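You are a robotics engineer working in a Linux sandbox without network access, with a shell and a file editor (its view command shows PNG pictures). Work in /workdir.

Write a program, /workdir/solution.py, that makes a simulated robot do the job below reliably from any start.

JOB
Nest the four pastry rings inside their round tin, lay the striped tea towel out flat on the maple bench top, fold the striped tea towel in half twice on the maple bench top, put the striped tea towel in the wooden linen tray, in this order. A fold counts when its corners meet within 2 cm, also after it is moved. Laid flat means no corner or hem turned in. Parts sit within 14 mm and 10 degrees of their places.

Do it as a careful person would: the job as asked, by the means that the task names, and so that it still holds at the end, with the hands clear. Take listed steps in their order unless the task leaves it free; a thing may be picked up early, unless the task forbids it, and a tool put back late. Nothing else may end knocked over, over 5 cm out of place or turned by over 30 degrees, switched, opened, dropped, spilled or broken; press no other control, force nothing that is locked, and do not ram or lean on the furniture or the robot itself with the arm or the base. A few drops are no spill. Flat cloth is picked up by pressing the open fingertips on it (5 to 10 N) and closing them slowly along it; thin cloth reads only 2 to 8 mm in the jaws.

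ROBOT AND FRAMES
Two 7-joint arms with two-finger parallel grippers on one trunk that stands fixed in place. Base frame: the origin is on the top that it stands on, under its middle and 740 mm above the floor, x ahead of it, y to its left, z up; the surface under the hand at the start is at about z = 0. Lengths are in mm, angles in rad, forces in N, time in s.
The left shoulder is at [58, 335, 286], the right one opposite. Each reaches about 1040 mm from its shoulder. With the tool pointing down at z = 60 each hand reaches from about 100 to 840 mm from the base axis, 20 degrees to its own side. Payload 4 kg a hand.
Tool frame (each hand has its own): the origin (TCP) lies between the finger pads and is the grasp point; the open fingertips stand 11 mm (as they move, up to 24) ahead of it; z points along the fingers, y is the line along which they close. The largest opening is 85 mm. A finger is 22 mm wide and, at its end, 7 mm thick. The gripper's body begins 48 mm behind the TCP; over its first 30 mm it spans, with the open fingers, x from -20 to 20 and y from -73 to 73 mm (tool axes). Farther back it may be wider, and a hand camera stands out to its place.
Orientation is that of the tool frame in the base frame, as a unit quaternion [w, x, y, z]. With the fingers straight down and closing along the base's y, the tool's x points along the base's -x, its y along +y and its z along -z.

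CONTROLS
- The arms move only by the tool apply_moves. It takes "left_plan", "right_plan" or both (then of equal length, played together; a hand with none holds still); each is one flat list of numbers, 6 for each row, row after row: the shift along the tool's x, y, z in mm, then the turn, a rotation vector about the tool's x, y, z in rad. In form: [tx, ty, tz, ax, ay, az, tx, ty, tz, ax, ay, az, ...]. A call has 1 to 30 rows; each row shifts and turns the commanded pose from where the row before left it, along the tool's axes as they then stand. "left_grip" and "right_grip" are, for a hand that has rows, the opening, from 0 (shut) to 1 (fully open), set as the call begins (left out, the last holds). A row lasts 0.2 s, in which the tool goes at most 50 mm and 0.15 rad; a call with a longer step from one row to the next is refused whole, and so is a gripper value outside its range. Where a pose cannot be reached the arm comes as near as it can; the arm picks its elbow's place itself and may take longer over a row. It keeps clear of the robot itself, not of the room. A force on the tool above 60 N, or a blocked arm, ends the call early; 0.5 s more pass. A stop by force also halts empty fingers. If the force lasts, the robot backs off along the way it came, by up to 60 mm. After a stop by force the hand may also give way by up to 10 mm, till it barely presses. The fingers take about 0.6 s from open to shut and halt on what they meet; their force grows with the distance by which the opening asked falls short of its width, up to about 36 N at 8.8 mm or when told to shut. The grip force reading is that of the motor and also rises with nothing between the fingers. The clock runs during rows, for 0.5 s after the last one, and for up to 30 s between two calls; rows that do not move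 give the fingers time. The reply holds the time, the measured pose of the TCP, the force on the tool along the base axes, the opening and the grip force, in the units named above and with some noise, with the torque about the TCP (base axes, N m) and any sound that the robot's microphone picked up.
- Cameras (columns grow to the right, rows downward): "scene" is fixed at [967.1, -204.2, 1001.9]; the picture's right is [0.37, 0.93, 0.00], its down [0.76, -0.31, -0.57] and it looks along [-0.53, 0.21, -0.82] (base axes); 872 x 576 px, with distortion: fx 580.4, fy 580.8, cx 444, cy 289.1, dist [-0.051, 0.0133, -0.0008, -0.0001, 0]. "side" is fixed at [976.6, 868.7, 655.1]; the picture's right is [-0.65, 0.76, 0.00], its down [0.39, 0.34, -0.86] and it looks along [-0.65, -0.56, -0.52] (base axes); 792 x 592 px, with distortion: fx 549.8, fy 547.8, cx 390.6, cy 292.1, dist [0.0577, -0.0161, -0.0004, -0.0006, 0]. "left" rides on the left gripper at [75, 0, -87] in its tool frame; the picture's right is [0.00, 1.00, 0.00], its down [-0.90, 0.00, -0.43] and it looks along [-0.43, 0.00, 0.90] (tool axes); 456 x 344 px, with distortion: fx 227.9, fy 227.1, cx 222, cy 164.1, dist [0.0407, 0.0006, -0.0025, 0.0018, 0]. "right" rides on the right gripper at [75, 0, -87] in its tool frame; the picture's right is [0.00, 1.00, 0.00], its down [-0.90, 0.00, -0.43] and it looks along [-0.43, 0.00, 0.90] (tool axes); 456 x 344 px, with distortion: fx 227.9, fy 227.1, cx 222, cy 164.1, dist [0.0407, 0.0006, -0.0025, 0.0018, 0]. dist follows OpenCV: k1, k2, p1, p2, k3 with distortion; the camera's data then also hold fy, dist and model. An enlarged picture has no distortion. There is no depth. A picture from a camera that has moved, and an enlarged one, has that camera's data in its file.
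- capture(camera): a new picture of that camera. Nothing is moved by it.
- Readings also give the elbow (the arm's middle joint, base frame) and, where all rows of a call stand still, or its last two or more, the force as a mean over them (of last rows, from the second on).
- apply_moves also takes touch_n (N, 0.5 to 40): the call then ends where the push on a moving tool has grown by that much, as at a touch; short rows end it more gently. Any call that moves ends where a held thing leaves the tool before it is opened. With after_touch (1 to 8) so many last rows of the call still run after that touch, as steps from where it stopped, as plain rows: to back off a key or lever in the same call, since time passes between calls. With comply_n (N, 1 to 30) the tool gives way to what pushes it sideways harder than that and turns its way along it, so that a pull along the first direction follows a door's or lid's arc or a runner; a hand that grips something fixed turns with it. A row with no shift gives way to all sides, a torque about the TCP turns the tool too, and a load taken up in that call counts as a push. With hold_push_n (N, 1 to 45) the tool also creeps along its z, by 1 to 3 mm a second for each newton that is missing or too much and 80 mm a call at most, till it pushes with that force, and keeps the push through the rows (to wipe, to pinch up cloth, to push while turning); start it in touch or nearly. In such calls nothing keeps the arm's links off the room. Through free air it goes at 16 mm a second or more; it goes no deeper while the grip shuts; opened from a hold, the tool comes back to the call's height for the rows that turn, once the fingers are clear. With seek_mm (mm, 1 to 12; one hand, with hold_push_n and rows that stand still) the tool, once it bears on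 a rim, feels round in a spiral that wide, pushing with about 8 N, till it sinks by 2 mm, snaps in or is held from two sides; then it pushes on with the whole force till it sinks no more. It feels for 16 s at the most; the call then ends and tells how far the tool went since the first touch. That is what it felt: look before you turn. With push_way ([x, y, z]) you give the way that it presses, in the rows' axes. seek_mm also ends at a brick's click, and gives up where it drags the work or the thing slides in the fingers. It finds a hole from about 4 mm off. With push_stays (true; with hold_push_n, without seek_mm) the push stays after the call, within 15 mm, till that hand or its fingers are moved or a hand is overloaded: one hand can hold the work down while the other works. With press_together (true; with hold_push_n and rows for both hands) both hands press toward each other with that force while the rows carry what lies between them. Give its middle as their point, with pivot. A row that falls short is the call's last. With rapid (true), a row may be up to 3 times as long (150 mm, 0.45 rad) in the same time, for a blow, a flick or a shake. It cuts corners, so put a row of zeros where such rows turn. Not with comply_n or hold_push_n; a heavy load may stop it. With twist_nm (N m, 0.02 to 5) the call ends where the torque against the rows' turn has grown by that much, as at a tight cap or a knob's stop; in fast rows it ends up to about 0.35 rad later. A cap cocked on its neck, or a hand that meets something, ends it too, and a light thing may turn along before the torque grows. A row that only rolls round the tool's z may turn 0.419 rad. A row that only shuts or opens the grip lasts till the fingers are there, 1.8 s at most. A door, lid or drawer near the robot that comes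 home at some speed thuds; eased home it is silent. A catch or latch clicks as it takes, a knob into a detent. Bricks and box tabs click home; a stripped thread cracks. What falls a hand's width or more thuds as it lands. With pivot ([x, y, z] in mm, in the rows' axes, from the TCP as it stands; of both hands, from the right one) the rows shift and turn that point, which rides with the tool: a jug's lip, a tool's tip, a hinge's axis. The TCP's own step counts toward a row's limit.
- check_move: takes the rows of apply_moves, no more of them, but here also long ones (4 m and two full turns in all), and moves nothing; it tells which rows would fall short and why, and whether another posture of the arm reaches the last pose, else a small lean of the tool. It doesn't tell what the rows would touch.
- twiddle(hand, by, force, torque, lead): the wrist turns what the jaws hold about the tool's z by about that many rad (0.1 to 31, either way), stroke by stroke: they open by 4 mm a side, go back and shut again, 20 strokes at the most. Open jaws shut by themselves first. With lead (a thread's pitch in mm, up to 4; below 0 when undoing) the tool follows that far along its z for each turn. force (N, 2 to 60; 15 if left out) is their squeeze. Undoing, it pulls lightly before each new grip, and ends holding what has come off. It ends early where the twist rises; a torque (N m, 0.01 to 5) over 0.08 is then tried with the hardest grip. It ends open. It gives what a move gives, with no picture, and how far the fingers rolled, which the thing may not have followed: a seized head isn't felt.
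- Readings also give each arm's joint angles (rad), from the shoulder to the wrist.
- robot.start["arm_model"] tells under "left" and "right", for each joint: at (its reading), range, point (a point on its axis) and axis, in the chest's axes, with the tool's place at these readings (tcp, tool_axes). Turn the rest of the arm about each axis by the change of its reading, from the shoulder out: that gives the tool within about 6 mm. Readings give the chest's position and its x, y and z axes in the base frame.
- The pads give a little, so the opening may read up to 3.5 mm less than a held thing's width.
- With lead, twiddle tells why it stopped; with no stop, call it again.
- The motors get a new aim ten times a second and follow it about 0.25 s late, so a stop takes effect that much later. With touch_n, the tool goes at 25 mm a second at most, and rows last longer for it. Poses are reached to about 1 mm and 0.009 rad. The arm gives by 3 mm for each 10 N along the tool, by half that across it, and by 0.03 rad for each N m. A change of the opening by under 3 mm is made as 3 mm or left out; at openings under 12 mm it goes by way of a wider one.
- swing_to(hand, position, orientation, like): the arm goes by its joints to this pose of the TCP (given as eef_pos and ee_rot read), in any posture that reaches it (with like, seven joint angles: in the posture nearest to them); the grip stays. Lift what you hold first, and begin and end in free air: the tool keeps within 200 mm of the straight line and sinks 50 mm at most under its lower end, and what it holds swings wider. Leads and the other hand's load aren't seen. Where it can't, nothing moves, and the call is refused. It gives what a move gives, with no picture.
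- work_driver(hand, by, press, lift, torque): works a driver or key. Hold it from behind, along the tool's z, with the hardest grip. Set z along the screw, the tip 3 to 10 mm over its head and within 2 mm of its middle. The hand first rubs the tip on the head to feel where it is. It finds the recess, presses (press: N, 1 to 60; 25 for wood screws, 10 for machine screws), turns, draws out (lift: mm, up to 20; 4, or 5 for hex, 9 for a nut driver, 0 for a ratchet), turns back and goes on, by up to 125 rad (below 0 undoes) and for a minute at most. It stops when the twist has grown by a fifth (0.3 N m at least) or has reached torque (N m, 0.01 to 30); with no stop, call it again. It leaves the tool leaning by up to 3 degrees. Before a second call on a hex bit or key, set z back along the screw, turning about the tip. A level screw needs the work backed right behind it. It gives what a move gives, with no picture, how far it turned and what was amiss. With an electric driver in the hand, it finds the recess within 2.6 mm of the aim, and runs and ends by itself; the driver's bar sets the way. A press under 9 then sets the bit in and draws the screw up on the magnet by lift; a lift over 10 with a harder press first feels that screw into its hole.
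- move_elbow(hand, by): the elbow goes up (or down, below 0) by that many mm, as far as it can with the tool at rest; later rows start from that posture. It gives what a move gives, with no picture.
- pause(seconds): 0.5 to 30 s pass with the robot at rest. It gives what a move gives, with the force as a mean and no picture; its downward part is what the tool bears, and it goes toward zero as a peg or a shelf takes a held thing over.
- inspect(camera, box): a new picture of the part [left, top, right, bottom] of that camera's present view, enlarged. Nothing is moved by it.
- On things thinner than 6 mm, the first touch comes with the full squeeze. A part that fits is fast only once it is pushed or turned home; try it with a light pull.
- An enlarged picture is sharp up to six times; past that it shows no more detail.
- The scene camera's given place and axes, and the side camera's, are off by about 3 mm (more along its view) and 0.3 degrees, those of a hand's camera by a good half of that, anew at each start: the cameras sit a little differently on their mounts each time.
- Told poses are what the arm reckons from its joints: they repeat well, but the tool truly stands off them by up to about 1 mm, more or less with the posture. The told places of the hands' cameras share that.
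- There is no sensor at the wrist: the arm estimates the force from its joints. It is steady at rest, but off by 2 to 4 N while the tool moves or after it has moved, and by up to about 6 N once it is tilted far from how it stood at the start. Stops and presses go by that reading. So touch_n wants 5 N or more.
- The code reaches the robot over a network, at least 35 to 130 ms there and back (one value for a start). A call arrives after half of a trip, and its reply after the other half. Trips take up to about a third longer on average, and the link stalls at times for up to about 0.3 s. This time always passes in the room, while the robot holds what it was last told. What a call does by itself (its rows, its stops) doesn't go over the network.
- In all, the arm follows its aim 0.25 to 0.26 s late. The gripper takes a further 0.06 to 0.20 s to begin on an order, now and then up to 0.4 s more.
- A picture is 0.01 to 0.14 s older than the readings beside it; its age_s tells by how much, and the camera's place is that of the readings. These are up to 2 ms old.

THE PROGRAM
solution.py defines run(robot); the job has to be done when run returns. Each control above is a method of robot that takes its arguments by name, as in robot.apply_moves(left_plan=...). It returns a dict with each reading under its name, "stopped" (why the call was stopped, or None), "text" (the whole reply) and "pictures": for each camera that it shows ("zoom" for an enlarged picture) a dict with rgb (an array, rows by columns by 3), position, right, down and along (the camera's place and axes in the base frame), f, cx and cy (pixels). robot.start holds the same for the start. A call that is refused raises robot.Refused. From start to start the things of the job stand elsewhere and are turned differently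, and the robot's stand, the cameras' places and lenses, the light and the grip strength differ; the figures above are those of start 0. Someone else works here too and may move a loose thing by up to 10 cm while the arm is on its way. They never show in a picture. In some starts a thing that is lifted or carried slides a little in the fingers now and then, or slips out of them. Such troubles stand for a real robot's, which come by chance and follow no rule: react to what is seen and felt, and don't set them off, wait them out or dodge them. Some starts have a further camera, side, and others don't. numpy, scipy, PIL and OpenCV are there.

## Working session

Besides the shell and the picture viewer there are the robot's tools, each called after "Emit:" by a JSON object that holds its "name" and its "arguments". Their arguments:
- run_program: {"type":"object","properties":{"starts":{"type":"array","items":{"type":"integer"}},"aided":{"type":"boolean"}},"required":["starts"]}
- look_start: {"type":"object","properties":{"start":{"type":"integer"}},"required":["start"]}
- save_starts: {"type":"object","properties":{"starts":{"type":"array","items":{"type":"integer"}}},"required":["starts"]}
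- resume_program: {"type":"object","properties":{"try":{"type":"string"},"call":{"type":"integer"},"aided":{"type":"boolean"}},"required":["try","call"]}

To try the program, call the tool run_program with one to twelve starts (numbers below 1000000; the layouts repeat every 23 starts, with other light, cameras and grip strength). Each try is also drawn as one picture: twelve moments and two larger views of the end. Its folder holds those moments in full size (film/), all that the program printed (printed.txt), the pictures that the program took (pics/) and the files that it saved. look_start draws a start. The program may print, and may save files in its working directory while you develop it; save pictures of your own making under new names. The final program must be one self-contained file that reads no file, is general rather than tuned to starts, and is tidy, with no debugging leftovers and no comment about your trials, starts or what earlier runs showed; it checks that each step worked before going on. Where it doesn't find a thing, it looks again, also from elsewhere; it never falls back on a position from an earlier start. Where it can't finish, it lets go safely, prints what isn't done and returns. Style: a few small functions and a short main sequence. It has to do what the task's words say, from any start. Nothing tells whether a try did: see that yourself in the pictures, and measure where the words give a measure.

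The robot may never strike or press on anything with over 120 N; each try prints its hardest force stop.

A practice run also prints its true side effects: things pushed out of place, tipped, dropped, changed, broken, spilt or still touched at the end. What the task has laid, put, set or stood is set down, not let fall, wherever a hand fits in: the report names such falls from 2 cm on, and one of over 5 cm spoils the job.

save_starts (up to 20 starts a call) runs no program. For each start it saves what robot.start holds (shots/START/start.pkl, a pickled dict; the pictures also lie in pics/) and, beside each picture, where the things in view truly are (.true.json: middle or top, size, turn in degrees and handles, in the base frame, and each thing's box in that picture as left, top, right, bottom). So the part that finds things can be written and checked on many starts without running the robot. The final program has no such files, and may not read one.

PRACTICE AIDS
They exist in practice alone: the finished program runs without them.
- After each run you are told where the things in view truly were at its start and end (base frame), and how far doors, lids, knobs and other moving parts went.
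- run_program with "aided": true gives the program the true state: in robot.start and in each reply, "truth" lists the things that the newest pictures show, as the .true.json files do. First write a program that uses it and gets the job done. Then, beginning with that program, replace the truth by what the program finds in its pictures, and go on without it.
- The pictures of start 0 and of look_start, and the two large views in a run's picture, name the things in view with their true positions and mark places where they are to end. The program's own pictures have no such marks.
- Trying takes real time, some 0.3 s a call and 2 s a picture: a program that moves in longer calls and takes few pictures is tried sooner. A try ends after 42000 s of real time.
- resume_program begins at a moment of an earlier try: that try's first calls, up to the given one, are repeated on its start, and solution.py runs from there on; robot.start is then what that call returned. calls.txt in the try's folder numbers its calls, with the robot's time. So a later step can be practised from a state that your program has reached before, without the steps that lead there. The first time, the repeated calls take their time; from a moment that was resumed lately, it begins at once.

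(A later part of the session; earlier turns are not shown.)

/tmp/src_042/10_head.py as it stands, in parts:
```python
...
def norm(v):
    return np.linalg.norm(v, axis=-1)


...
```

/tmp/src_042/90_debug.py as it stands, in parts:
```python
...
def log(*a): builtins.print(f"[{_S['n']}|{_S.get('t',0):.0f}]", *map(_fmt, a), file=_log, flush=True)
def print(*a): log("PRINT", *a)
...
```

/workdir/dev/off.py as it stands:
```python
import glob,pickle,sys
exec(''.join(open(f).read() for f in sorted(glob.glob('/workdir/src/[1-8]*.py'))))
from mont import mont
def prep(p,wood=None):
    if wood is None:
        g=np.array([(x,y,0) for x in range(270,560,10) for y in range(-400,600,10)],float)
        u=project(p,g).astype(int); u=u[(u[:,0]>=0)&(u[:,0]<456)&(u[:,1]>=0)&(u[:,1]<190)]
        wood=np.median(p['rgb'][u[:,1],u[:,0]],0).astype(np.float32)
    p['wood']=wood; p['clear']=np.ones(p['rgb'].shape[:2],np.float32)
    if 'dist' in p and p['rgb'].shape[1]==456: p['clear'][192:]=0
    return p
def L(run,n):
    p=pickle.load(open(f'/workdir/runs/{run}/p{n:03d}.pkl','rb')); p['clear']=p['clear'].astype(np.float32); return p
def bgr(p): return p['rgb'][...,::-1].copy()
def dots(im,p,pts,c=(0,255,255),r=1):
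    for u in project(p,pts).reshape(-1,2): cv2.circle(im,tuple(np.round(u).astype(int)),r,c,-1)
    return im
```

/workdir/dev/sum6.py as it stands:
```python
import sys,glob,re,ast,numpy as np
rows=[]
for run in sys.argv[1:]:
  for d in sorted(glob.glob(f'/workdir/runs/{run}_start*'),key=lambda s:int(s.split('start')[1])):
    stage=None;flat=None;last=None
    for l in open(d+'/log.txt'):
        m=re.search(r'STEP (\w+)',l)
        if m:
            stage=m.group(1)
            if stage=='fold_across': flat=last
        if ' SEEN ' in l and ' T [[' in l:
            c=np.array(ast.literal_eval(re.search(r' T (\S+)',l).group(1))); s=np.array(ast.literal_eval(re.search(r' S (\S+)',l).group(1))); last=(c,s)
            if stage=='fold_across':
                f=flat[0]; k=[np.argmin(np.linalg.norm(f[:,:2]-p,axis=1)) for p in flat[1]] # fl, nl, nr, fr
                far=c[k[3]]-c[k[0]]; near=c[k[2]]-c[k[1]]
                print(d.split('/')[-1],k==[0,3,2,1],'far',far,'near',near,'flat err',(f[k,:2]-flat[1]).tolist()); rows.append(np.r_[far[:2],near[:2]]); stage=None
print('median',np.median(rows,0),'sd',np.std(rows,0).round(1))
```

Emit:
{"name": "run_program", "arguments": {"starts": [100,101,102,103,104,105,106,107,108,109,110,111], "aided": true}}

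```text
start 100: the program ran to its end; ended at 449 s after 306 calls; force stops 0; side effects: none; picture: runs/043_start100/film.png
truly, at the start (base frame, mm): shallow round tin middle [485.0, 473.0, 17.0], turned 69.0 degrees; red pastry ring middle [501.0, 308.0, 24.0], turned -30.0 degrees; yellow pastry ring middle [375.0, 402.0, 24.0], turned 131.0 degrees; green pastry ring middle [385.0, 486.0, 24.0], turned -119.0 degrees; blue pastry ring middle [388.0, 255.0, 14.0], turned -47.0 degrees; striped tea towel middle [367.0, -15.0, 21.0], its own corners [[367.0, 25.0, 1.0], [285.0, -114.0, 1.0], [394.0, -82.0, 23.0], [488.0, 112.0, 2.0]], 20% lying open; maple bench top top [182.0, 30.0, 0.0], turned 90.0 degrees; wooden linen tray top [335.0, -351.0, 6.0], turned 80.0 degrees; long drying board middle [402.0, 400.0, 5.0], turned 90.0 degrees
truly, at the end (base frame, mm): shallow round tin middle [485.0, 473.0, 17.0], turned 69.0 degrees; red pastry ring middle [485.0, 473.0, 27.0], turned -9.0 degrees; yellow pastry ring middle [484.0, 473.0, 27.0], turned 107.0 degrees; green pastry ring middle [486.0, 474.0, 27.0], turned -126.0 degrees; blue pastry ring middle [485.0, 473.0, 27.0], turned -15.0 degrees; striped tea towel middle [338.0, -347.0, 10.0], its own corners [[238.0, -250.0, 10.0], [259.0, -266.0, 7.0], [226.0, -261.0, 16.0], [241.0, -249.0, 12.0]], 26% lying open; maple bench top top [182.0, 30.0, 0.0], turned 90.0 degrees; wooden linen tray top [336.0, -351.0, 6.0], turned 80.0 degrees; wooden linen tray middle [336.0, -351.0, 15.0], turned 80.0 degrees; long drying board middle [402.0, 400.0, 5.0], turned 90.0 degrees
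truly, parts that move: cream bakery box right back ear turns from 90 (shut) to 0 (open) degrees: 0 at the start, 0 to 0 on the way, 0 at the end; cream bakery box right front ear turns from 90 (shut) to 0 (open) degrees: -0 at the start, -0 to -0 on the way, -0 at the end; cream bakery box right side turns from 90 (shut) to 0 (open) degrees: 0 at the start, 0 to 0 on the way, 0 at the end

start 101: the program ran to its end; ended at 517 s after 346 calls; force stops 0; side effects: none; picture: runs/043_start101/film.png
truly, at the start (base frame, mm): shallow round tin middle [503.0, 492.0, 17.0], turned 26.0 degrees; red pastry ring middle [524.0, 357.0, 24.0], turned -87.0 degrees; yellow pastry ring middle [398.0, 257.0, 14.0], turned -42.0 degrees; green pastry ring middle [308.0, 472.0, 24.0], turned -19.0 degrees; blue pastry ring middle [450.0, 366.0, 24.0], turned 142.0 degrees; striped tea towel middle [406.0, 64.0, 21.0], its own corners [[397.0, 95.0, 1.0], [304.0, -20.0, 1.0], [418.0, -6.0, 26.0], [551.0, 177.0, 2.0]], 21% lying open; maple bench top top [182.0, 30.0, 0.0], turned 90.0 degrees; wooden linen tray top [328.0, -384.0, 6.0], turned 76.0 degrees; long drying board middle [398.0, 395.0, 5.0], turned 100.0 degrees
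truly, at the end (base frame, mm): shallow round tin middle [503.0, 492.0, 17.0], turned 26.0 degrees; red pastry ring middle [503.0, 492.0, 27.0], turned -70.0 degrees; yellow pastry ring middle [503.0, 493.0, 27.0], turned -3.0 degrees; green pastry ring middle [502.0, 493.0, 27.0], turned -28.0 degrees; blue pastry ring middle [503.0, 493.0, 27.0], turned 157.0 degrees; striped tea towel middle [329.0, -384.0, 10.0], its own corners [[240.0, -278.0, 8.0], [245.0, -280.0, 7.0], [230.0, -292.0, 10.0], [244.0, -278.0, 9.0]], 26% lying open; maple bench top top [182.0, 30.0, 0.0], turned 90.0 degrees; wooden linen tray top [326.0, -385.0, 6.0], turned 76.0 degrees; wooden linen tray middle [326.0, -385.0, 15.0], turned 76.0 degrees; long drying board middle [399.0, 395.0, 5.0], turned 100.0 degrees
truly, parts that move: small pan clasp turns from 0 (shut) to 90 (open) degrees: 90 at the start, 90 to 90 on the way, 90 at the end; cream bakery box right lid wing turns from 90 (shut) to 0 (open) degrees: 0 at the start, 0 to 0 on the way, 0 at the end; cream bakery box lid flap turns from 90 (shut) to 0 (open) degrees: 0 at the start, 0 to 0 on the way, 0 at the end; cream bakery box right back ear turns from 90 (shut) to 0 (open) degrees: 0 at the start, 0 to 0 on the way, 0 at the end; cream bakery box lid turns from 90 (shut) to 0 (open) degrees: 0 at the start, 0 to 0 on the way, 0 at the end; cream bakery box right front ear turns from 90 (shut) to 0 (open) degrees: -0 at the start, -0 to -0 on the way, -0 at the end; cream bakery box inner wall turns from 90 (shut) to 0 (open) degrees: 0 at the start, 0 to 0 on the way, 0 at the end; cream bakery box wall top turns from 90 (shut) to 0 (open) degrees: -0 at the start, -0 to -0 on the way, -0 at the end

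start 102: the program ran to its end; ended at 599 s after 412 calls; force stops 0; side effects: none; picture: runs/043_start102/film.png
truly, at the start (base frame, mm): shallow round tin middle [496.0, 541.0, 17.0], turned 28.0 degrees; red pastry ring middle [509.0, 426.0, 24.0], turned 160.0 degrees; yellow pastry ring middle [389.0, 324.0, 14.0], turned 114.0 degrees; green pastry ring middle [333.0, 537.0, 24.0], turned -87.0 degrees; blue pastry ring middle [423.0, 445.0, 24.0], turned -87.0 degrees; striped tea towel middle [359.0, 122.0, 20.0], its own corners [[356.0, 164.0, 1.0], [270.0, 27.0, 1.0], [376.0, 66.0, 19.0], [479.0, 259.0, 1.0]], 19% lying open; maple bench top top [182.0, 130.0, 0.0], turned 90.0 degrees; wooden linen tray top [364.0, -282.0, 6.0], turned 96.0 degrees; long drying board middle [425.0, 493.0, 5.0], turned 93.0 degrees
truly, at the end (base frame, mm): shallow round tin middle [496.0, 542.0, 17.0], turned 27.0 degrees; red pastry ring middle [496.0, 541.0, 27.0], turned 173.0 degrees; yellow pastry ring middle [495.0, 541.0, 27.0], turned 147.0 degrees; green pastry ring middle [497.0, 541.0, 27.0], turned -99.0 degrees; blue pastry ring middle [495.0, 541.0, 27.0], turned -80.0 degrees; striped tea towel middle [367.0, -284.0, 9.0], its own corners [[242.0, -221.0, 7.0], [248.0, -216.0, 17.0], [253.0, -214.0, 18.0], [252.0, -224.0, 18.0]], 26% lying open; maple bench top top [182.0, 130.0, 0.0], turned 90.0 degrees; wooden linen tray top [367.0, -285.0, 6.0], turned 97.0 degrees; wooden linen tray middle [367.0, -285.0, 15.0], turned 97.0 degrees; long drying board middle [424.0, 495.0, 5.0], turned 92.0 degrees

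start 103: the program ran to its end; ended at 767 s after 462 calls; force stops 0; side effects: none; picture: runs/043_start103/film.png
truly, at the start (base frame, mm): shallow round tin middle [510.0, 376.0, 17.0], turned -44.0 degrees; red pastry ring middle [448.0, 524.0, 15.0], turned 176.0 degrees; yellow pastry ring middle [351.0, 255.0, 14.0], turned -152.0 degrees; green pastry ring middle [312.0, 448.0, 24.0], turned -90.0 degrees; blue pastry ring middle [451.0, 211.0, 14.0], turned -89.0 degrees; striped tea towel middle [380.0, -18.0, 21.0], its own corners [[374.0, 23.0, 5.0], [291.0, -113.0, 1.0], [405.0, -75.0, 18.0], [507.0, 107.0, 2.0]], 19% lying open; maple bench top top [182.0, 30.0, 0.0], turned 90.0 degrees; wooden linen tray top [331.0, -372.0, 6.0], turned 79.0 degrees; long drying board middle [402.0, 400.0, 5.0], turned 90.0 degrees
truly, at the end (base frame, mm): shallow round tin middle [510.0, 376.0, 17.0], turned -44.0 degrees; red pastry ring middle [511.0, 376.0, 27.0], turned 49.0 degrees; yellow pastry ring middle [509.0, 375.0, 27.0], turned -138.0 degrees; green pastry ring middle [510.0, 376.0, 27.0], turned -115.0 degrees; blue pastry ring middle [509.0, 376.0, 27.0], turned -51.0 degrees; striped tea towel middle [398.0, 44.0, 2.0], its own corners [[564.0, 277.0, 5.0], [560.0, -179.0, 11.0], [232.0, -196.0, 1.0], [250.0, 260.0, 12.0]], 98% lying open; maple bench top top [182.0, 30.0, 0.0], turned 90.0 degrees; wooden linen tray top [329.0, -373.0, 6.0], turned 78.0 degrees; wooden linen tray middle [329.0, -373.0, 15.0], turned 78.0 degrees; long drying board middle [402.0, 400.0, 5.0], turned 90.0 degrees
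truly, parts that move: small pan clasp turns from 0 (shut) to 90 (open) degrees: 90 at the start, 90 to 90 on the way, 90 at the end; cream bakery box right lid wing turns from 90 (shut) to 0 (open) degrees: 0 at the start, 0 to 0 on the way, 0 at the end; cream bakery box lid flap turns from 90 (shut) to 0 (open) degrees: 0 at the start, 0 to 0 on the way, 0 at the end; cream bakery box lid turns from 90 (shut) to 0 (open) degrees: 0 at the start, 0 to 0 on the way, 0 at the end; cream bakery box right back ear turns from 90 (shut) to 0 (open) degrees: 0 at the start, 0 to 0 on the way, 0 at the end; cream bakery box right side turns from 90 (shut) to 0 (open) degrees: 0 at the start, 0 to 0 on the way, 0 at the end; cream bakery box right front ear turns from 90 (shut) to 0 (open) degrees: -0 at the start, -0 to -0 on the way, -0 at the end; cream bakery box inner wall turns from 90 (shut) to 0 (open) degrees: 0 at the start, 0 to 0 on the way, 0 at the end

start 104: the program ran to its end; ended at 439 s after 297 calls; force stops 0; side effects: none; picture: runs/043_start104/film.png
truly, at the start (base frame, mm): shallow round tin middle [507.0, 499.0, 17.0], turned 167.0 degrees; red pastry ring middle [395.0, 593.0, 24.0], turned -105.0 degrees; yellow pastry ring middle [402.0, 321.0, 14.0], turned 134.0 degrees; green pastry ring middle [335.0, 591.0, 24.0], turned -87.0 degrees; blue pastry ring middle [368.0, 463.0, 24.0], turned -122.0 degrees; striped tea towel middle [374.0, 87.0, 19.0], its own corners [[369.0, 123.0, 1.0], [308.0, -17.0, 1.0], [396.0, 31.0, 22.0], [478.0, 233.0, 2.0]], 20% lying open; maple bench top top [182.0, 130.0, 0.0], turned 90.0 degrees; wooden linen tray top [331.0, -299.0, 6.0], turned 89.0 degrees; long drying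 board middle [402.0, 500.0, 5.0], turned 90.0 degrees; wooden linen tray middle [331.0, -299.0, 15.0], turned 89.0 degrees
truly, at the end (base frame, mm): shallow round tin middle [507.0, 499.0, 17.0], turned 167.0 degrees; red pastry ring middle [507.0, 499.0, 27.0], turned -101.0 degrees; yellow pastry ring middle [507.0, 498.0, 27.0], turned 156.0 degrees; green pastry ring middle [508.0, 499.0, 27.0], turned -109.0 degrees; blue pastry ring middle [507.0, 498.0, 27.0], turned -125.0 degrees; striped tea towel middle [331.0, -297.0, 9.0], its own corners [[215.0, -214.0, 8.0], [212.0, -231.0, 7.0], [218.0, -231.0, 18.0], [223.0, -212.0, 8.0]], 27% lying open; maple bench top top [182.0, 130.0, 0.0], turned 90.0 degrees; wooden linen tray top [334.0, -299.0, 6.0], turned 91.0 degrees; wooden linen tray middle [334.0, -299.0, 15.0], turned 91.0 degrees; long drying board middle [402.0, 500.0, 5.0], turned 90.0 degrees

start 105: the program ran to its end; ended at 800 s after 498 calls; force stops 0; side effects: none; picture: runs/043_start105/film.png
truly, at the start (base frame, mm): shallow round tin middle [514.0, 484.0, 17.0], turned 54.0 degrees; red pastry ring middle [296.0, 480.0, 24.0], turned 123.0 degrees; yellow pastry ring middle [404.0, 349.0, 14.0], turned 87.0 degrees; green pastry ring middle [327.0, 559.0, 24.0], turned -43.0 degrees; blue pastry ring middle [398.0, 455.0, 24.0], turned -89.0 degrees; striped tea towel middle [370.0, 170.0, 20.0], its own corners [[366.0, 205.0, 1.0], [277.0, 84.0, 1.0], [393.0, 112.0, 22.0], [502.0, 294.0, 1.0]], 20% lying open; maple bench top top [182.0, 130.0, 0.0], turned 90.0 degrees; wooden linen tray top [374.0, -285.0, 6.0], turned 83.0 degrees; long drying board middle [403.0, 503.0, 5.0], turned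 91.0 degrees; wooden linen tray middle [374.0, -285.0, 15.0], turned 83.0 degrees
truly, at the end (base frame, mm): shallow round tin middle [514.0, 484.0, 17.0], turned 54.0 degrees; red pastry ring middle [515.0, 484.0, 27.0], turned 109.0 degrees; yellow pastry ring middle [514.0, 484.0, 27.0], turned 147.0 degrees; green pastry ring middle [515.0, 484.0, 27.0], turned -65.0 degrees; blue pastry ring middle [514.0, 484.0, 27.0], turned -99.0 degrees; striped tea towel middle [396.0, 143.0, 6.0], its own corners [[281.0, -76.0, 9.0], [266.0, 355.0, 9.0], [597.0, 337.0, -6.0], [406.0, -25.0, 1.0]], 70% lying open; maple bench top top [182.0, 130.0, 0.0], turned 90.0 degrees; wooden linen tray top [374.0, -285.0, 6.0], turned 83.0 degrees; wooden linen tray middle [374.0, -285.0, 15.0], turned 83.0 degrees; long drying board middle [403.0, 503.0, 5.0], turned 91.0 degrees
truly, parts that move: small pan clasp turns from 0 (shut) to 90 (open) degrees: 90 at the start, 90 to 90 on the way, 90 at the end; cream bakery box lid flap turns from 90 (shut) to 0 (open) degrees: 0 at the start, 0 to 0 on the way, 0 at the end; cream bakery box right lid wing turns from 90 (shut) to 0 (open) degrees: 0 at the start, 0 to 0 on the way, 0 at the end; cream bakery box right back ear turns from 90 (shut) to 0 (open) degrees: 0 at the start, 0 to 0 on the way, 0 at the end; cream bakery box lid turns from 90 (shut) to 0 (open) degrees: 0 at the start, 0 to 0 on the way, 0 at the end; cream bakery box right side turns from 90 (shut) to 0 (open) degrees: 0 at the start, 0 to 0 on the way, 0 at the end; cream bakery box back wall turns from 90 (shut) to 0 (open) degrees: -0 at the start, -0 to -0 on the way, -0 at the end; cream bakery box right front ear turns from 90 (shut) to 0 (open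) degrees: -0 at the start, -0 to -0 on the way, -0 at the end

start 106: the program ran to its end; ended at 721 s after 424 calls; force stops 0; side effects: none; picture: runs/043_start106/film.png
truly, at the start (base frame, mm): shallow round tin middle [504.0, 477.0, 17.0], turned 77.0 degrees; red pastry ring middle [288.0, 527.0, 24.0], turned -24.0 degrees; yellow pastry ring middle [332.0, 460.0, 24.0], turned 54.0 degrees; green pastry ring middle [318.0, 597.0, 24.0], turned -27.0 degrees; blue pastry ring middle [343.0, 296.0, 14.0], turned -105.0 degrees; striped tea towel middle [347.0, 204.0, 21.0], its own corners [[351.0, 244.0, 1.0], [239.0, 131.0, 1.0], [353.0, 134.0, 20.0], [507.0, 300.0, 2.0]], 21% lying open; maple bench top top [182.0, 130.0, 0.0], turned 90.0 degrees; wooden linen tray top [381.0, -271.0, 6.0], turned 91.0 degrees; long drying board middle [388.0, 507.0, 5.0], turned 91.0 degrees; wooden linen tray middle [381.0, -271.0, 15.0], turned 91.0 degrees
truly, at the end (base frame, mm): shallow round tin middle [504.0, 477.0, 17.0], turned 77.0 degrees; red pastry ring middle [504.0, 476.0, 27.0], turned -84.0 degrees; yellow pastry ring middle [505.0, 477.0, 27.0], turned 46.0 degrees; green pastry ring middle [504.0, 476.0, 27.0], turned -55.0 degrees; blue pastry ring middle [503.0, 476.0, 27.0], turned -35.0 degrees; striped tea towel middle [369.0, 118.0, 3.0], its own corners [[556.0, 318.0, 19.0], [488.0, 6.0, 3.0], [201.0, -38.0, 9.0], [238.0, 338.0, 27.0]], 79% lying open; maple bench top top [182.0, 130.0, 0.0], turned 90.0 degrees; wooden linen tray top [381.0, -271.0, 6.0], turned 91.0 degrees; long drying board middle [388.0, 507.0, 5.0], turned 91.0 degrees; wooden linen tray middle [381.0, -271.0, 15.0], turned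 91.0 degrees

start 107: the program ran to its end; ended at 712 s after 457 calls; force stops 0; side effects: none; picture: runs/043_start107/film.png
truly, at the start (base frame, mm): shallow round tin middle [525.0, 498.0, 16.0], turned 116.0 degrees; red pastry ring middle [397.0, 450.0, 24.0], turned -90.0 degrees; yellow pastry ring middle [332.0, 372.0, 24.0], turned 5.0 degrees; green pastry ring middle [312.0, 448.0, 24.0], turned -90.0 degrees; blue pastry ring middle [338.0, 232.0, 14.0], turned 8.0 degrees; striped tea towel middle [360.0, 0.0, 21.0], its own corners [[359.0, 38.0, 1.0], [265.0, -87.0, 1.0], [388.0, -59.0, 20.0], [489.0, 133.0, 2.0]], 21% lying open; maple bench top top [182.0, 30.0, 0.0], turned 90.0 degrees; wooden linen tray top [348.0, -394.0, 6.0], turned 86.0 degrees; long drying board middle [402.0, 400.0, 5.0], turned 90.0 degrees
truly, at the end (base frame, mm): shallow round tin middle [517.0, 465.0, 17.0], turned 114.0 degrees; red pastry ring middle [517.0, 464.0, 27.0], turned -93.0 degrees; yellow pastry ring middle [517.0, 465.0, 27.0], turned 65.0 degrees; green pastry ring middle [517.0, 465.0, 27.0], turned -99.0 degrees; blue pastry ring middle [518.0, 465.0, 27.0], turned -24.0 degrees; striped tea towel middle [399.0, 32.0, 1.0], its own corners [[236.0, -205.0, 4.0], [250.0, 250.0, 1.0], [566.0, 263.0, 3.0], [566.0, -196.0, 6.0]], 100% lying open; maple bench top top [182.0, 30.0, 0.0], turned 90.0 degrees; wooden linen tray top [348.0, -394.0, 6.0], turned 86.0 degrees; wooden linen tray middle [348.0, -394.0, 15.0], turned 86.0 degrees; long drying board middle [402.0, 400.0, 5.0], turned 90.0 degrees

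start 108: the program ran to its end; ended at 508 s after 361 calls; force stops 0; side effects: none; picture: runs/043_start108/film.png
truly, at the start (base frame, mm): shallow round tin middle [441.0, 631.0, 17.0], turned -177.0 degrees; red pastry ring middle [464.0, 482.0, 24.0], turned 76.0 degrees; yellow pastry ring middle [342.0, 415.0, 20.0], turned 106.0 degrees; green pastry ring middle [294.0, 567.0, 24.0], turned -79.0 degrees; blue pastry ring middle [395.0, 489.0, 24.0], turned -79.0 degrees; striped tea towel middle [323.0, 188.0, 23.0], its own corners [[332.0, 223.0, 1.0], [259.0, 82.0, 2.0], [349.0, 130.0, 31.0], [436.0, 328.0, 2.0]], 20% lying open; maple bench top top [182.0, 180.0, 0.0], turned 90.0 degrees; wooden linen tray top [360.0, -210.0, 6.0], turned 102.0 degrees; wooden linen tray middle [360.0, -210.0, 15.0], turned 102.0 degrees; long drying board middle [391.0, 537.0, 5.0], turned 101.0 degrees
truly, at the end (base frame, mm): shallow round tin middle [441.0, 632.0, 17.0], turned -177.0 degrees; red pastry ring middle [442.0, 632.0, 27.0], turned 31.0 degrees; yellow pastry ring middle [440.0, 631.0, 27.0], turned 128.0 degrees; green pastry ring middle [441.0, 632.0, 27.0], turned -86.0 degrees; blue pastry ring middle [440.0, 631.0, 27.0], turned -66.0 degrees; striped tea towel middle [362.0, -209.0, 9.0], its own corners [[233.0, -156.0, 8.0], [232.0, -158.0, 7.0], [237.0, -168.0, 16.0], [240.0, -150.0, 9.0]], 26% lying open; maple bench top top [182.0, 180.0, 0.0], turned 90.0 degrees; wooden linen tray top [365.0, -209.0, 6.0], turned 103.0 degrees; long drying board middle [391.0, 537.0, 5.0], turned 101.0 degrees; wooden linen tray middle [365.0, -209.0, 15.0], turned 103.0 degrees
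truly, parts that move: cream bakery box right lid wing turns from 90 (shut) to 0 (open) degrees: 0 at the start, 0 to 0 on the way, 0 at the end; cream bakery box lid turns from 90 (shut) to 0 (open) degrees: 0 at the start, 0 to 0 on the way, 0 at the end; cream bakery box right back ear turns from 90 (shut) to 0 (open) degrees: 0 at the start, 0 to 0 on the way, 0 at the end; cream bakery box back wall turns from 90 (shut) to 0 (open) degrees: -0 at the start, -0 to -0 on the way, -0 at the end; cream bakery box right front ear turns from 90 (shut) to 0 (open) degrees: -0 at the start, -0 to -0 on the way, -0 at the end; cream bakery box inner wall turns from 90 (shut) to 0 (open) degrees: 0 at the start, 0 to 0 on the way, 0 at the end; cream bakery box front wall turns from 90 (shut) to 0 (open) degrees: -0 at the start, -0 to -0 on the way, -0 at the end; cream bakery box right side turns from 90 (shut) to 0 (open) degrees: 0 at the start, 0 to 0 on the way, 0 at the end

start 109: the program ran to its end; ended at 810 s after 505 calls; force stops 0; side effects: none; picture: runs/043_start109/film.png
truly, at the start (base frame, mm): shallow round tin middle [527.0, 342.0, 16.0], turned 88.0 degrees; red pastry ring middle [485.0, 476.0, 24.0], turned -34.0 degrees; yellow pastry ring middle [322.0, 215.0, 14.0], turned 177.0 degrees; green pastry ring middle [323.0, 453.0, 24.0], turned -75.0 degrees; blue pastry ring middle [406.0, 318.0, 24.0], turned 106.0 degrees; striped tea towel middle [352.0, 15.0, 20.0], its own corners [[363.0, 50.0, 1.0], [254.0, -54.0, 1.0], [362.0, -36.0, 34.0], [492.0, 111.0, 1.0]], 20% lying open; maple bench top top [182.0, 30.0, 0.0], turned 90.0 degrees; wooden linen tray top [328.0, -408.0, 6.0], turned 85.0 degrees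; long drying board middle [388.0, 405.0, 5.0], turned 88.0 degrees
truly, at the end (base frame, mm): shallow round tin middle [510.0, 227.0, 7.0], turned 96.0 degrees; red pastry ring middle [512.0, 225.0, 22.0], turned -4.0 degrees; yellow pastry ring middle [350.0, 213.0, 14.0], turned -91.0 degrees; green pastry ring middle [511.0, 221.0, 31.0], turned -130.0 degrees; blue pastry ring middle [513.0, 217.0, 35.0], turned 89.0 degrees; striped tea towel middle [448.0, 63.0, 13.0], its own corners [[377.0, -113.0, 1.0], [505.0, 125.0, 37.0], [332.0, 85.0, 19.0], [593.0, 45.0, -43.0]], 35% lying open; maple bench top top [182.0, 30.0, 0.0], turned 90.0 degrees; wooden linen tray top [328.0, -408.0, 6.0], turned 85.0 degrees; wooden linen tray middle [328.0, -408.0, 15.0], turned 85.0 degrees; long drying board middle [388.0, 405.0, 5.0], turned 88.0 degrees
truly, parts that move: small pan clasp turns from 0 (shut) to 90 (open) degrees: 90 at the start, 90 to 90 on the way, 90 at the end; cream bakery box right lid wing turns from 90 (shut) to 0 (open) degrees: 0 at the start, 0 to 0 on the way, 0 at the end; cream bakery box lid flap turns from 90 (shut) to 0 (open) degrees: 0 at the start, 0 to 0 on the way, 0 at the end; cream bakery box lid turns from 90 (shut) to 0 (open) degrees: 0 at the start, 0 to 0 on the way, 0 at the end; cream bakery box right back ear turns from 90 (shut) to 0 (open) degrees: 0 at the start, 0 to 0 on the way, 0 at the end; cream bakery box back wall turns from 90 (shut) to 0 (open) degrees: -0 at the start, -0 to -0 on the way, -0 at the end; cream bakery box right side turns from 90 (shut) to 0 (open) degrees: 0 at the start, 0 to 0 on the way, 0 at the end; cream bakery box right front ear turns from 90 (shut) to 0 (open) degrees: -0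 at the start, -0 to -0 on the way, -0 at the end

start 110: the program ran to its end; ended at 954 s after 574 calls; force stops 0; side effects: none; picture: runs/043_start110/film.png
truly, at the start (base frame, mm): shallow round tin middle [514.0, 453.0, 17.0], turned -152.0 degrees; red pastry ring middle [389.0, 571.0, 24.0], turned 55.0 degrees; yellow pastry ring middle [414.0, 388.0, 14.0], turned -3.0 degrees; green pastry ring middle [504.0, 603.0, 21.0], turned -45.0 degrees; blue pastry ring middle [405.0, 456.0, 24.0], turned -94.0 degrees; striped tea towel middle [343.0, 176.0, 22.0], its own corners [[353.0, 207.0, 1.0], [237.0, 103.0, 2.0], [345.0, 110.0, 31.0], [495.0, 275.0, 1.0]], 20% lying open; maple bench top top [182.0, 130.0, 0.0], turned 90.0 degrees; wooden linen tray top [337.0, -253.0, 6.0], turned 93.0 degrees; long drying board middle [413.0, 504.0, 5.0], turned 86.0 degrees
truly, at the end (base frame, mm): shallow round tin middle [517.0, 465.0, 17.0], turned -152.0 degrees; red pastry ring middle [515.0, 464.0, 27.0], turned 34.0 degrees; yellow pastry ring middle [516.0, 464.0, 27.0], turned 94.0 degrees; green pastry ring middle [518.0, 465.0, 27.0], turned -62.0 degrees; blue pastry ring middle [516.0, 464.0, 27.0], turned -106.0 degrees; striped tea towel middle [484.0, 135.0, -8.0], its own corners [[597.0, 359.0, -82.0], [592.0, -88.0, -57.0], [314.0, -97.0, 5.0], [353.0, 363.0, 10.0]], 79% lying open; maple bench top top [182.0, 130.0, 0.0], turned 90.0 degrees; wooden linen tray top [338.0, -254.0, 6.0], turned 94.0 degrees; long drying board middle [413.0, 507.0, 5.0], turned 87.0 degrees; wooden linen tray middle [338.0, -254.0, 15.0], turned 94.0 degrees
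truly, parts that move: cream bakery box right lid wing turns from 90 (shut) to 0 (open) degrees: 0 at the start, 0 to 0 on the way, 0 at the end; cream bakery box right back ear turns from 90 (shut) to 0 (open) degrees: 0 at the start, 0 to 0 on the way, 0 at the end; cream bakery box right front ear turns from 90 (shut) to 0 (open) degrees: -0 at the start, -0 to -0 on the way, -0 at the end; cream bakery box right side turns from 90 (shut) to 0 (open) degrees: 0 at the start, 0 to 0 on the way, 0 at the end

start 111: the program ran to its end; ended at 455 s after 315 calls; force stops 0; side effects: none; picture: runs/043_start111/film.png
truly, at the start (base frame, mm): shallow round tin middle [470.0, 417.0, 17.0], turned 149.0 degrees; red pastry ring middle [379.0, 444.0, 24.0], turned -94.0 degrees; yellow pastry ring middle [420.0, 308.0, 24.0], turned 23.0 degrees; green pastry ring middle [319.0, 489.0, 24.0], turned 44.0 degrees; blue pastry ring middle [332.0, 259.0, 14.0], turned 150.0 degrees; striped tea towel middle [304.0, 80.0, 22.0], its own corners [[316.0, 95.0, 1.0], [234.0, -25.0, 6.0], [315.0, 11.0, 36.0], [430.0, 224.0, 2.0]], 22% lying open; maple bench top top [182.0, 30.0, 0.0], turned 90.0 degrees; wooden linen tray top [330.0, -404.0, 6.0], turned 84.0 degrees; long drying board middle [381.0, 393.0, 5.0], turned 86.0 degrees
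truly, at the end (base frame, mm): shallow round tin middle [470.0, 417.0, 17.0], turned 149.0 degrees; red pastry ring middle [470.0, 418.0, 27.0], turned -125.0 degrees; yellow pastry ring middle [471.0, 417.0, 27.0], turned 38.0 degrees; green pastry ring middle [470.0, 416.0, 27.0], turned 24.0 degrees; blue pastry ring middle [471.0, 417.0, 27.0], turned -139.0 degrees; striped tea towel middle [328.0, -409.0, 11.0], its own corners [[215.0, -335.0, 10.0], [213.0, -352.0, 8.0], [222.0, -324.0, 11.0], [233.0, -308.0, 7.0]], 25% lying open; maple bench top top [182.0, 30.0, 0.0], turned 90.0 degrees; wooden linen tray top [332.0, -403.0, 6.0], turned 84.0 degrees; wooden linen tray middle [332.0, -403.0, 15.0], turned 84.0 degrees; long drying board middle [381.0, 393.0, 5.0], turned 86.0 degrees
```

```bash
cd /workdir; cat > dev/sum7.py <<'EOF'
import sys,glob,re,ast,numpy as np
for run in sys.argv[1:]:
  for d in sorted(glob.glob(f'/workdir/runs/{run}_start*'),key=lambda s:int(s.split('start')[1])):
    out=[];stage=None;last=''
    for l in open(d+'/log.txt'):
        m=re.search(r'STEP (\w+)',l)
        if m:
            stage=m.group(1)
            k={'lay_outward':'O','lay_inward':'I','take_long_hem':'H','draw_into_place':'D','set_cloth_down':'down','slide_cloth':'','trailL':'tL','trailR':'tR','fold_across':'|F1','pitch_tent':'|F2','move_folded':'|T'}.get(stage,'')
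            if stage.startswith('smooth'): k='s'+stage[-1]
            if stage=='slide_cloth' and 'D'!=(out or [''])[-1]: k='slide'
            if k: out.append(k)
        m=re.search(r'\] span (\d+)',l)
        if m and out and out[-1] in('tL','tR'): out[-1]+=m.group(1)
        if 'PINCH' in l and stage in('pitch_tent','move_folded'): out.append(re.sub(r'/\d+|0 | calls',' ',l.split('PINCH')[1]).strip().replace('  ',' ').replace('ridge ','R'))
        if 'STATE hang' in l:
            c=np.array(ast.literal_eval(l[l.index('[['):]));
            if stage!='fold_across': out.append(str((c[:,2]-c[:,2].min()).tolist()).replace(' ',''))
        if 'STATE laid' in l: out.append('->'+re.search(r'pairs (\S+)',l).group(1)+('' if stage=='fold_across' else '/'+re.search(r'all (\S+)',l).group(1)))
        if 'SEEN' in l and stage in('fold_along','move_folded','slide_cloth') and ' all ' in l and int(re.search(r'all (\S+)',l).group(1))<200: out.append('='+re.search(r'all (\S+)',l).group(1))
        if 'PRINT' in l: out.append('!'+l.split('PRINT')[1].replace('Beginning again with the towel:','').replace('the ','').strip()[:42]+'!')
        if 'Error' in l: out.append(l.strip())
    print(d.split('start')[-1],' '.join(out))
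EOF
python3 dev/sum7.py 043; python3 dev/sum6.py 043
```

```text
100 down tL444 H I D |F1 ->7,11 |F2 l3.0 R3.0 3.4 calls 3 [0,4,17,3] ->12,16/17 =17 |T l6.1 r11.0 [4,0,22,5] ->27,19/36 =35 slide =35
101 down tL434 H I D O D |F1 ->5,6 |F2 l3.2 R3.2 3.5 calls 3 [0,2,15,2] ->7,9/13 =13 |T l6.1 r8.0 [4,0,25,6] ->5,22/23 =20 slide =21
102 down tL368 H I tL483 H I D O D s0 |F1 ->6,9 |F2 l4.3 R4.3 4.3 calls 3 [5,1,0,7] ->12,5/17 =18 |T l6.4 r10.8 [0,4,10,21] ->12,9/15 =17 slide =17
103 down tL427 H I D |F1 ->18,47 !corners of first fold do not meet! tL [262|395] SEEN ? AttributeError("'NoneType' object has no attribute 'outline'") tR [286|442] SEEN ? AttributeError("'NoneType' object has no attribute 'outline'") tL [310|491] SEEN ? AttributeError("'NoneType' object has no attribute 'outline'") tR [334|541] SEEN ? AttributeError("'NoneType' object has no attribute 'outline'") down !towel stays tangled! tL [373|613] SEEN ? AttributeError("'NoneType' object has no attribute 'outline'") tR481 H I D down !Not done, because towel would not lie flat!
104 down tL431 H I D |F1 ->5,12 |F2 l3.2 R3.2 3.2 calls 3 [0,4,17,2] ->11,14/14 =15 |T l5.9 r9.2 [0,4,22,0] ->18,22/24 =25 slide =22
105 down tL453 H I D O D s1 O D s1 tL481 H I O D s1 O D s1 tL466 H I D down !Not done, because towel would not lie flat!
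106 down tL390 H I D |F1 ->3,13 |F2 l2.4 R2.4 0.0 calls 7 !fingers did not get hold of both open hems! tL [241|363] SEEN ? AttributeError("'NoneType' object has no attribute 'outline'") down !fingers did not get hold of a corner of to! tL [300|469] SEEN ? AttributeError("'NoneType' object has no attribute 'outline'") [305|483] SEEN ? AttributeError("'NoneType' object has no attribute 'outline'") down !towel hangs in a bundle! tL [338|554] SEEN ? AttributeError("'NoneType' object has no attribute 'outline'") [343|568] SEEN ? AttributeError("'NoneType' object has no attribute 'outline'") tR481 H I D down !Not done, because towel would not lie flat!
107 down tL442 H I D O D |F1 ->7,15 |F2 l2.6 R2.6 4.0 calls 3 [0,4,34,10] ->17,31/36 =35 !corners of second fold do not meet! tL [311|454] SEEN ? AttributeError("'NoneType' object has no attribute 'outline'") [316|465] SEEN ? AttributeError("'NoneType' object has no attribute 'outline'") tR [351|528] SEEN ? AttributeError("'NoneType' object has no attribute 'outline'") [356|542] SEEN ? AttributeError("'NoneType' object has no attribute 'outline'") tL396 H I O D down !Not done, because towel would not lie flat!
108 !Trying again: fingers did not get hold! down tL459 H I D O D |F1 ->5,9 |F2 l3.3 R3.3 3.3 calls 3 [0,1,14,0] ->8,12/14 =14 |T l6.8 r6.4 [0,1,33,0] ->2,25/25 =20 slide =20
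109 !Trying again: fingers did not get hold! down tL441 H I D O !left hand did not get to its goal! tL down !stopped in row 4 (left hand): held thing l! s1 O D s1 tL443 H I tL452 H I D tL378 H I down !Not done, because towel would not lie flat!
110 down tL438 H I D O D s3 D tL424 H I O D s3 |F1 ->10,17 |F2 l3.6 R3.6 3.3 calls 7 [45,37,0,33] ->8,54/54 =54 !corners of second fold do not meet! tL [430|689] SEEN ? AttributeError("'NoneType' object has no attribute 'outline'") [435|703] SEEN ? AttributeError("'NoneType' object has no attribute 'outline'") tR [459|752] SEEN ? AttributeError("'NoneType' object has no attribute 'outline'") [464|765] SEEN ? AttributeError("'NoneType' object has no attribute 'outline'") tL362 H I O down !Not done, because towel would not lie flat!
111 !Trying again: fingers did not get hold! down tL475 H I D |F1 ->1,11 |F2 l4.0 R4.0 4.0 calls 3 [0,3,15,1] ->13,16/19 =18 |T l6.8 r12.0 jam [0,6,21,14] ->18,17/47 =49 slide =49
043_start100 True far [-3 -5  5] near [ -1 -10   5] flat err [[-2, 2], [-3, -6], [-3, -1], [1, -1]]
043_start101 True far [-1  1  5] near [ 0 -6  2] flat err [[-1, -1], [-1, -3], [1, 0], [2, 10]]
043_start102 False far [ 2 -4  5] near [ 2 -8  1] flat err [[-2, -2], [-1, -3], [-1, 1], [-1, -2]]
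043_start103 True far [18 -2  1] near [ 22 -40   0] flat err [[-3, 0], [-4, -5], [3, 14], [-2, 2]]
043_start104 True far [-1 -4  3] near [ 2 -9  7] flat err [[-1, -2], [0, -4], [2, -3], [-1, 0]]
043_start106 True far [ 3 -2  2] near [  1 -13   2] flat err [[-3, 4], [4, 4], [-1, 2], [3, 1]]
043_start107 True far [ 1 -4  6] near [  3 -14   3] flat err [[-5, -3], [0, -9], [4, -1], [0, 7]]
043_start108 True far [ 3 -5  1] near [ 2 -9  1] flat err [[-2, -6], [3, -7], [-3, -3], [-2, 4]]
043_start110 False far [-10   2  13] near [  1 -10  -1] flat err [[-5, -5], [3, -9], [1, -1], [-9, 12]]
043_start111 True far [ 0 -1  1] near [  1 -11   2] flat err [[-5, 1], [-5, -5], [-1, -3], [-1, 2]]
median [  0.5  -3.    1.5 -10. ] sd [6.7 2.3 6.3 9.3]
```

```bash
cd /workdir; cat > dev/sum8.py <<'EOF'
"""corner offsets in the towel's frame (v away from 2nd crease, u away from 1st crease), relative to the mean; order bottom..top"""
import sys,glob,re,ast,numpy as np
for run in sys.argv[1:]:
  for d in sorted(glob.glob(f'/workdir/runs/{run}_start*'),key=lambda s:int(s.split('start')[1])):
    stage=None;last=None;order=None
    for l in open(d+'/log.txt'):
        m=re.search(r'STEP (\w+)',l)
        if m:
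            stage=m.group(1)
            if stage=='fold_across':
                k=[np.argmin(np.linalg.norm(last[0][:,:2]-p,axis=1)) for p in last[1]]; order=[k[3],k[0],k[1],k[2]]
        if ' SEEN ' in l and ' T [[' in l:
            c=np.array(ast.literal_eval(re.search(r' T (\S+)',l).group(1)),float); s=np.array(ast.literal_eval(re.search(r' S (\S+)',l).group(1)),float); last=(c,s)
            if stage=='fold_across':
                q=c[order]; print(d.split('start')[-1],'F1 far v,u,z',*[f'{x:.0f}' for x in (q[0]-q[1])*[1,-1,1]],'| near',*[f'{x:.0f}' for x in (q[3]-q[2])*[-1,-1,1]],order)
            elif stage in('fold_along','move_folded','slide_cloth') and order and np.ptp(c,axis=0).max()<90:
                q=c[order]; k=np.argmin(np.linalg.norm(s-q[:,:2].mean(0),axis=1)); e=[s[k]-s[k-1],s[k]-s[k-3]]; e.sort(key=np.linalg.norm); v,u=[x/np.linalg.norm(x) for x in e]
                o=q[:,:2]-q[1:3,:2].mean(0); f=lambda a:str(np.round(a).astype(int).tolist()).replace(' ','')
                print('   ',stage[:6],'v',f(o@v),'u',f(o@u),'z',f(q[:,2]-q[:,2].min()),'3D',round(max(np.linalg.norm(a-b) for a in q for b in q)),'2D',round(max(np.linalg.norm((a-b)[:2]) for a in q for b in q)))
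EOF
python3 dev/sum8.py 043
```

```text
100 F1 far v,u,z -3 5 5 | near 1 10 5 [np.int64(1), np.int64(0), np.int64(3), np.int64(2)]
    fold_a v [-14,-2,2,-6] u [3,3,-3,10] z [0,2,2,8] 3D 17 2D 17
    move_f v [-14,0,0,-13] u [-22,1,-1,11] z [0,4,6,10] 3D 35 2D 33
    slide_ v [-13,0,0,-13] u [-23,1,-1,10] z [0,3,5,9] 3D 35 2D 33
101 F1 far v,u,z -1 -1 5 | near -0 6 2 [np.int64(1), np.int64(0), np.int64(3), np.int64(2)]
    fold_a v [-10,-3,3,-5] u [0,1,-1,5] z [0,2,2,3] 3D 13 2D 13
    move_f v [-1,-1,1,-16] u [-4,1,-1,9] z [0,1,2,4] 3D 20 2D 20
    slide_ v [-2,-1,1,-17] u [-4,1,-1,8] z [0,1,2,3] 3D 21 2D 21
102 F1 far v,u,z 2 4 5 | near -2 8 1 [np.int64(0), np.int64(1), np.int64(2), np.int64(3)]
    fold_a v [-9,-3,3,-2] u [7,3,-3,0] z [0,10,9,10] 3D 18 2D 16
    move_f v [-5,-1,1,-9] u [10,3,-3,-1] z [0,10,10,10] 3D 17 2D 14
    slide_ v [-5,-1,1,-9] u [9,2,-2,-1] z [0,10,11,11] 3D 17 2D 13
103 F1 far v,u,z 18 2 1 | near -22 40 0 [np.int64(1), np.int64(0), np.int64(3), np.int64(2)]
104 F1 far v,u,z -1 4 3 | near -2 9 7 [np.int64(1), np.int64(0), np.int64(3), np.int64(2)]
    fold_a v [-12,-1,1,-9] u [-2,2,-2,4] z [0,2,3,12] 3D 15 2D 13
    move_f v [-20,-1,1,-17] u [6,4,-4,0] z [0,0,0,11] 3D 25 2D 25
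    slide_ v [-18,-1,1,-17] u [6,4,-4,1] z [0,1,1,11] 3D 22 2D 22
106 F1 far v,u,z 3 2 2 | near -1 13 2 [np.int64(1), np.int64(0), np.int64(3), np.int64(2)]
107 F1 far v,u,z 1 4 6 | near -3 14 3 [np.int64(1), np.int64(0), np.int64(3), np.int64(2)]
    fold_a v [-13,3,-3,-20] u [4,-1,1,23] z [0,1,3,6] 3D 35 2D 35
108 F1 far v,u,z 3 5 1 | near -2 9 1 [np.int64(1), np.int64(0), np.int64(3), np.int64(2)]
    fold_a v [-11,-3,3,-5] u [1,2,-2,4] z [0,0,0,9] 3D 14 2D 14
    move_f v [-4,-3,3,-14] u [5,4,-4,3] z [0,1,2,9] 3D 20 2D 18
    slide_ v [-4,-2,2,-15] u [5,5,-5,3] z [0,1,2,9] 3D 20 2D 18
110 F1 far v,u,z -10 -2 13 | near -1 10 -1 [np.int64(3), np.int64(2), np.int64(1), np.int64(0)]
    fold_a v [-37,16,-16,-19] u [-5,-6,6,13] z [0,3,6,5] 3D 54 2D 54
111 F1 far v,u,z 0 1 1 | near -1 11 2 [np.int64(1), np.int64(0), np.int64(3), np.int64(2)]
    fold_a v [-15,-1,1,-7] u [4,3,-3,9] z [0,2,2,5] 3D 18 2D 18
    move_f v [-31,-14,14,-1] u [7,7,-7,2] z [0,3,0,3] 3D 49 2D 49
    slide_ v [-32,-14,14,-3] u [6,7,-7,1] z [0,3,0,3] 3D 49 2D 49
```

```bash
cd /workdir; python3 dev/sum5.py 043 | sed -E 's/(F1\S+ \S+).*/\1/'; for s in 103 106 107 110; do echo == $s; awk '/STEP fold_across/{print p} {if ($0 ~ /SEEN/) p=$0}' runs/043_start$s/log.txt | head -1 | cut -c1-250; grep -A24 -m1 "STEP fold_across" runs/043_start$s/log.txt | grep -E "PINCH|STATE|SEEN" | cut -c1-250; done; ls runs/043_start103/*.pkl | tr '\n' ' ' | sed 's/runs.043_start103.//g'; cat dev/tm.py
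```

```text
043_start100 I F1[0,5,5,7] ->7,11
043_start101 I O F1[0,8,2,1] ->5,6
043_start102 I I O s0 F1[0,2,5,0] ->6,9
043_start103 I F1[9,13,0,29] ->18,47
043_start104 I F1[0,5,5,7] ->5,12
043_start105 I O s1 O s1 I O s1 O s1 I
043_start106 I F1[0,3,2,5] ->3,13
043_start107 I O F1[2,4,0,8] ->7,15
043_start108 I O F1[3,4,0,5] ->5,9
043_start109 I O s1 O s1 I I I
043_start110 I O s3 I O s3 F1[1,7,0,10] ->10,17
043_start111 I F1[5,6,0,7] ->1,11
== 103
[225|330] SEEN open 0.97 top 11 area 1.00 miss [1,3,6,4] len [328,458,331,468] pairs 466,439 all 567 T [[553,274,10],[559,-192,3],[233,-173,1],[224,266,10]] S [[556,274],[228,271],[230,-187],[561,-194]]
[235|345] PINCH l2.3/27 r2.3/32 
[238|350] STATE hang open 0.07 top 268 pairs 22,36 all 346 [[547,-50,30],[567,-59,34],[241,-51,21],[221,-59,50]]
[240|354] STATE laid open 0.51 top 22 pairs 18,47 all 355 [[552,-5,1],[570,-8,2],[238,-25,1],[216,16,1]]
[244|361] SEEN open 0.53 top 15 area 0.53 miss [1,3,18,3] len [333,253,343,236] pairs 18,46 all 355 T [[552,-6,1],[570,-8,2],[238,-24,1],[216,16,1]] S [[566,225],[233,231],[223,-22],[566,-11]]
== 106
[198|276] SEEN open 1.0 top 12 area 1.02 miss [0,5,4,1] len [332,472,326,468] pairs 470,473 all 577 T [[562,395,6],[580,-75,1],[249,-90,3],[237,383,10]] S [[565,391],[233,379],[250,-92],[577,-76]]
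[208|296] PINCH l2.4/15 r2.4/38 
[211|300] STATE hang open 0.05 top 267 pairs 7,14 all 332 [[557,-53,28],[558,-59,31],[226,-67,30],[232,-55,33]]
[213|305] STATE laid open 0.49 top 25 pairs 3,13 all 335 [[553,-10,1],[555,-12,3],[220,-7,3],[220,6,1]]
[217|312] SEEN open 0.5 top 17 area 0.51 miss [3,1,3,0] len [333,237,332,233] pairs 4,13 all 336 T [[553,-9,1],[556,-11,3],[221,-7,3],[220,6,1]] S [[565,220],[231,229],[223,-8],[555,-12]]
== 107
[251|352] SEEN open 1.0 top 12 area 1.02 miss [8,5,4,6] len [335,475,335,473] pairs 462,467 all 575 T [[562,263,1],[564,-199,5],[233,-209,5],[231,258,12]] S [[567,266],[231,267],[229,-208],[564,-206]]
[261|365] PINCH l2.3/38 r2.3/43 
[264|369] STATE hang open 0.06 top 270 pairs 4,25 all 328 [[559,-55,34],[558,-58,36],[232,-75,32],[231,-51,40]]
[266|373] STATE laid open 0.5 top 24 pairs 7,15 all 335 [[560,-4,1],[561,-8,7],[229,-10,4],[226,4,1]]
[270|380] SEEN open 0.52 top 14 area 0.51 miss [2,0,3,6] len [333,236,335,237] pairs 7,15 all 335 T [[560,-4,1],[561,-8,7],[229,-10,4],[226,4,1]] S [[563,224],[230,228],[229,-8],[563,-13]]
== 110
[366|570] SEEN open 1.0 top 13 area 1.03 miss [7,6,3,9] len [336,472,333,479] pairs 464,461 all 574 T [[245,-102,3],[243,362,5],[571,370,4],[567,-91,13]] S [[576,375],[240,371],[244,-101],[576,-103]]
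[376|587] PINCH l2.4/28 r2.4/24 
[379|592] STATE hang open 0.06 top 268 pairs 18,18 all 328 [[229,-67,32],[233,-51,38],[557,-60,31],[550,-73,41]]
[381|596] STATE laid open 0.49 top 24 pairs 10,17 all 332 [[231,-8,5],[230,2,5],[562,-1,1],[552,1,15]]
[385|603] SEEN open 0.5 top 14 area 0.52 miss [2,2,5,10] len [338,237,338,237] pairs 10,17 all 332 T [[231,-8,5],[230,2,6],[562,-1,1],[552,1,14]] S [[564,229],[226,229],[227,-8],[564,-8]]
p003.pkl p005.pkl p009.pkl p011.pkl p013.pkl p015.pkl p017.pkl p031.pkl p033.pkl p035.pkl p037.pkl p039.pkl p045.pkl p046.pkl p057.pkl p059.pkl p061.pkl p063.pkl p065.pkl p071.pkl p072.pkl p083.pkl p085.pkl p087.pkl p089.pkl p091.pkl p097.pkl p098.pkl p109.pkl p111.pkl p113.pkl p115.pkl p117.pkl p123.pkl p124.pkl p135.pkl p137.pkl p139.pkl p142.pkl p144.pkl p152.pkl p154.pkl p169.pkl p184.pkl p190.pkl p216.pkl p225.pkl p244.pkl p247.pkl p262.pkl p267.pkl p286.pkl p291.pkl p310.pkl p315.pkl p334.pkl p339.pkl p358.pkl p373.pkl p378.pkl p397.pkl p412.pkl p417.pkl p443.pkl p453.pkl p461.pkl """montage of logged pictures: tm.py out cols width run:n,n,n run:n ..."""
import sys,os; sys.path.insert(0,'/workdir/dev')
from off import *
def towel_truth(p):
    for o in p.get('truth') or []:
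        if 'own_corners' in o: return np.array(o['own_corners'])
def show(run,n,w,mark=True):
    p=L(run,n); im=bgr(p); s=w/im.shape[1]
    im=cv2.resize(im,None,fx=s,fy=s,interpolation=cv2.INTER_AREA)
    c=towel_truth(p)
    if c is not None and mark:
        for i,u in enumerate(project(p,c)*s):
            u=tuple(np.clip(u,-999,2999).astype(int).tolist()); cv2.circle(im,u,2,(0,0,255),-1); cv2.putText(im,str(i),(u[0]+4,u[1]-4),0,0.45,(0,0,255),1)
    cv2.putText(im,f"{run.split('start')[1]}:{n}",(3,14),0,0.5,(0,255,255),1)
    return im
if __name__=='__main__':
    out,cols,w=sys.argv[1],int(sys.argv[2]),int(sys.argv[3]); ims=[]
    for a in sys.argv[4:]:
        run,ns=a.split(':')
        if ns in('scene','left','right','all'):
            ns=[int(f[1:-4]) for f in sorted(os.listdir('/workdir/runs/'+run)) if f.endswith('.pkl') and int(f[1:-4])>5 and ns in('all',L(run,int(f[1:-4]))['camera'])]
        else: ns=[int(n) for n in ns.split(',')]
        ims+=[show(run,n,w) for n in ns]
    mont(ims,cols,'/workdir/v/'+out+'.png')
```

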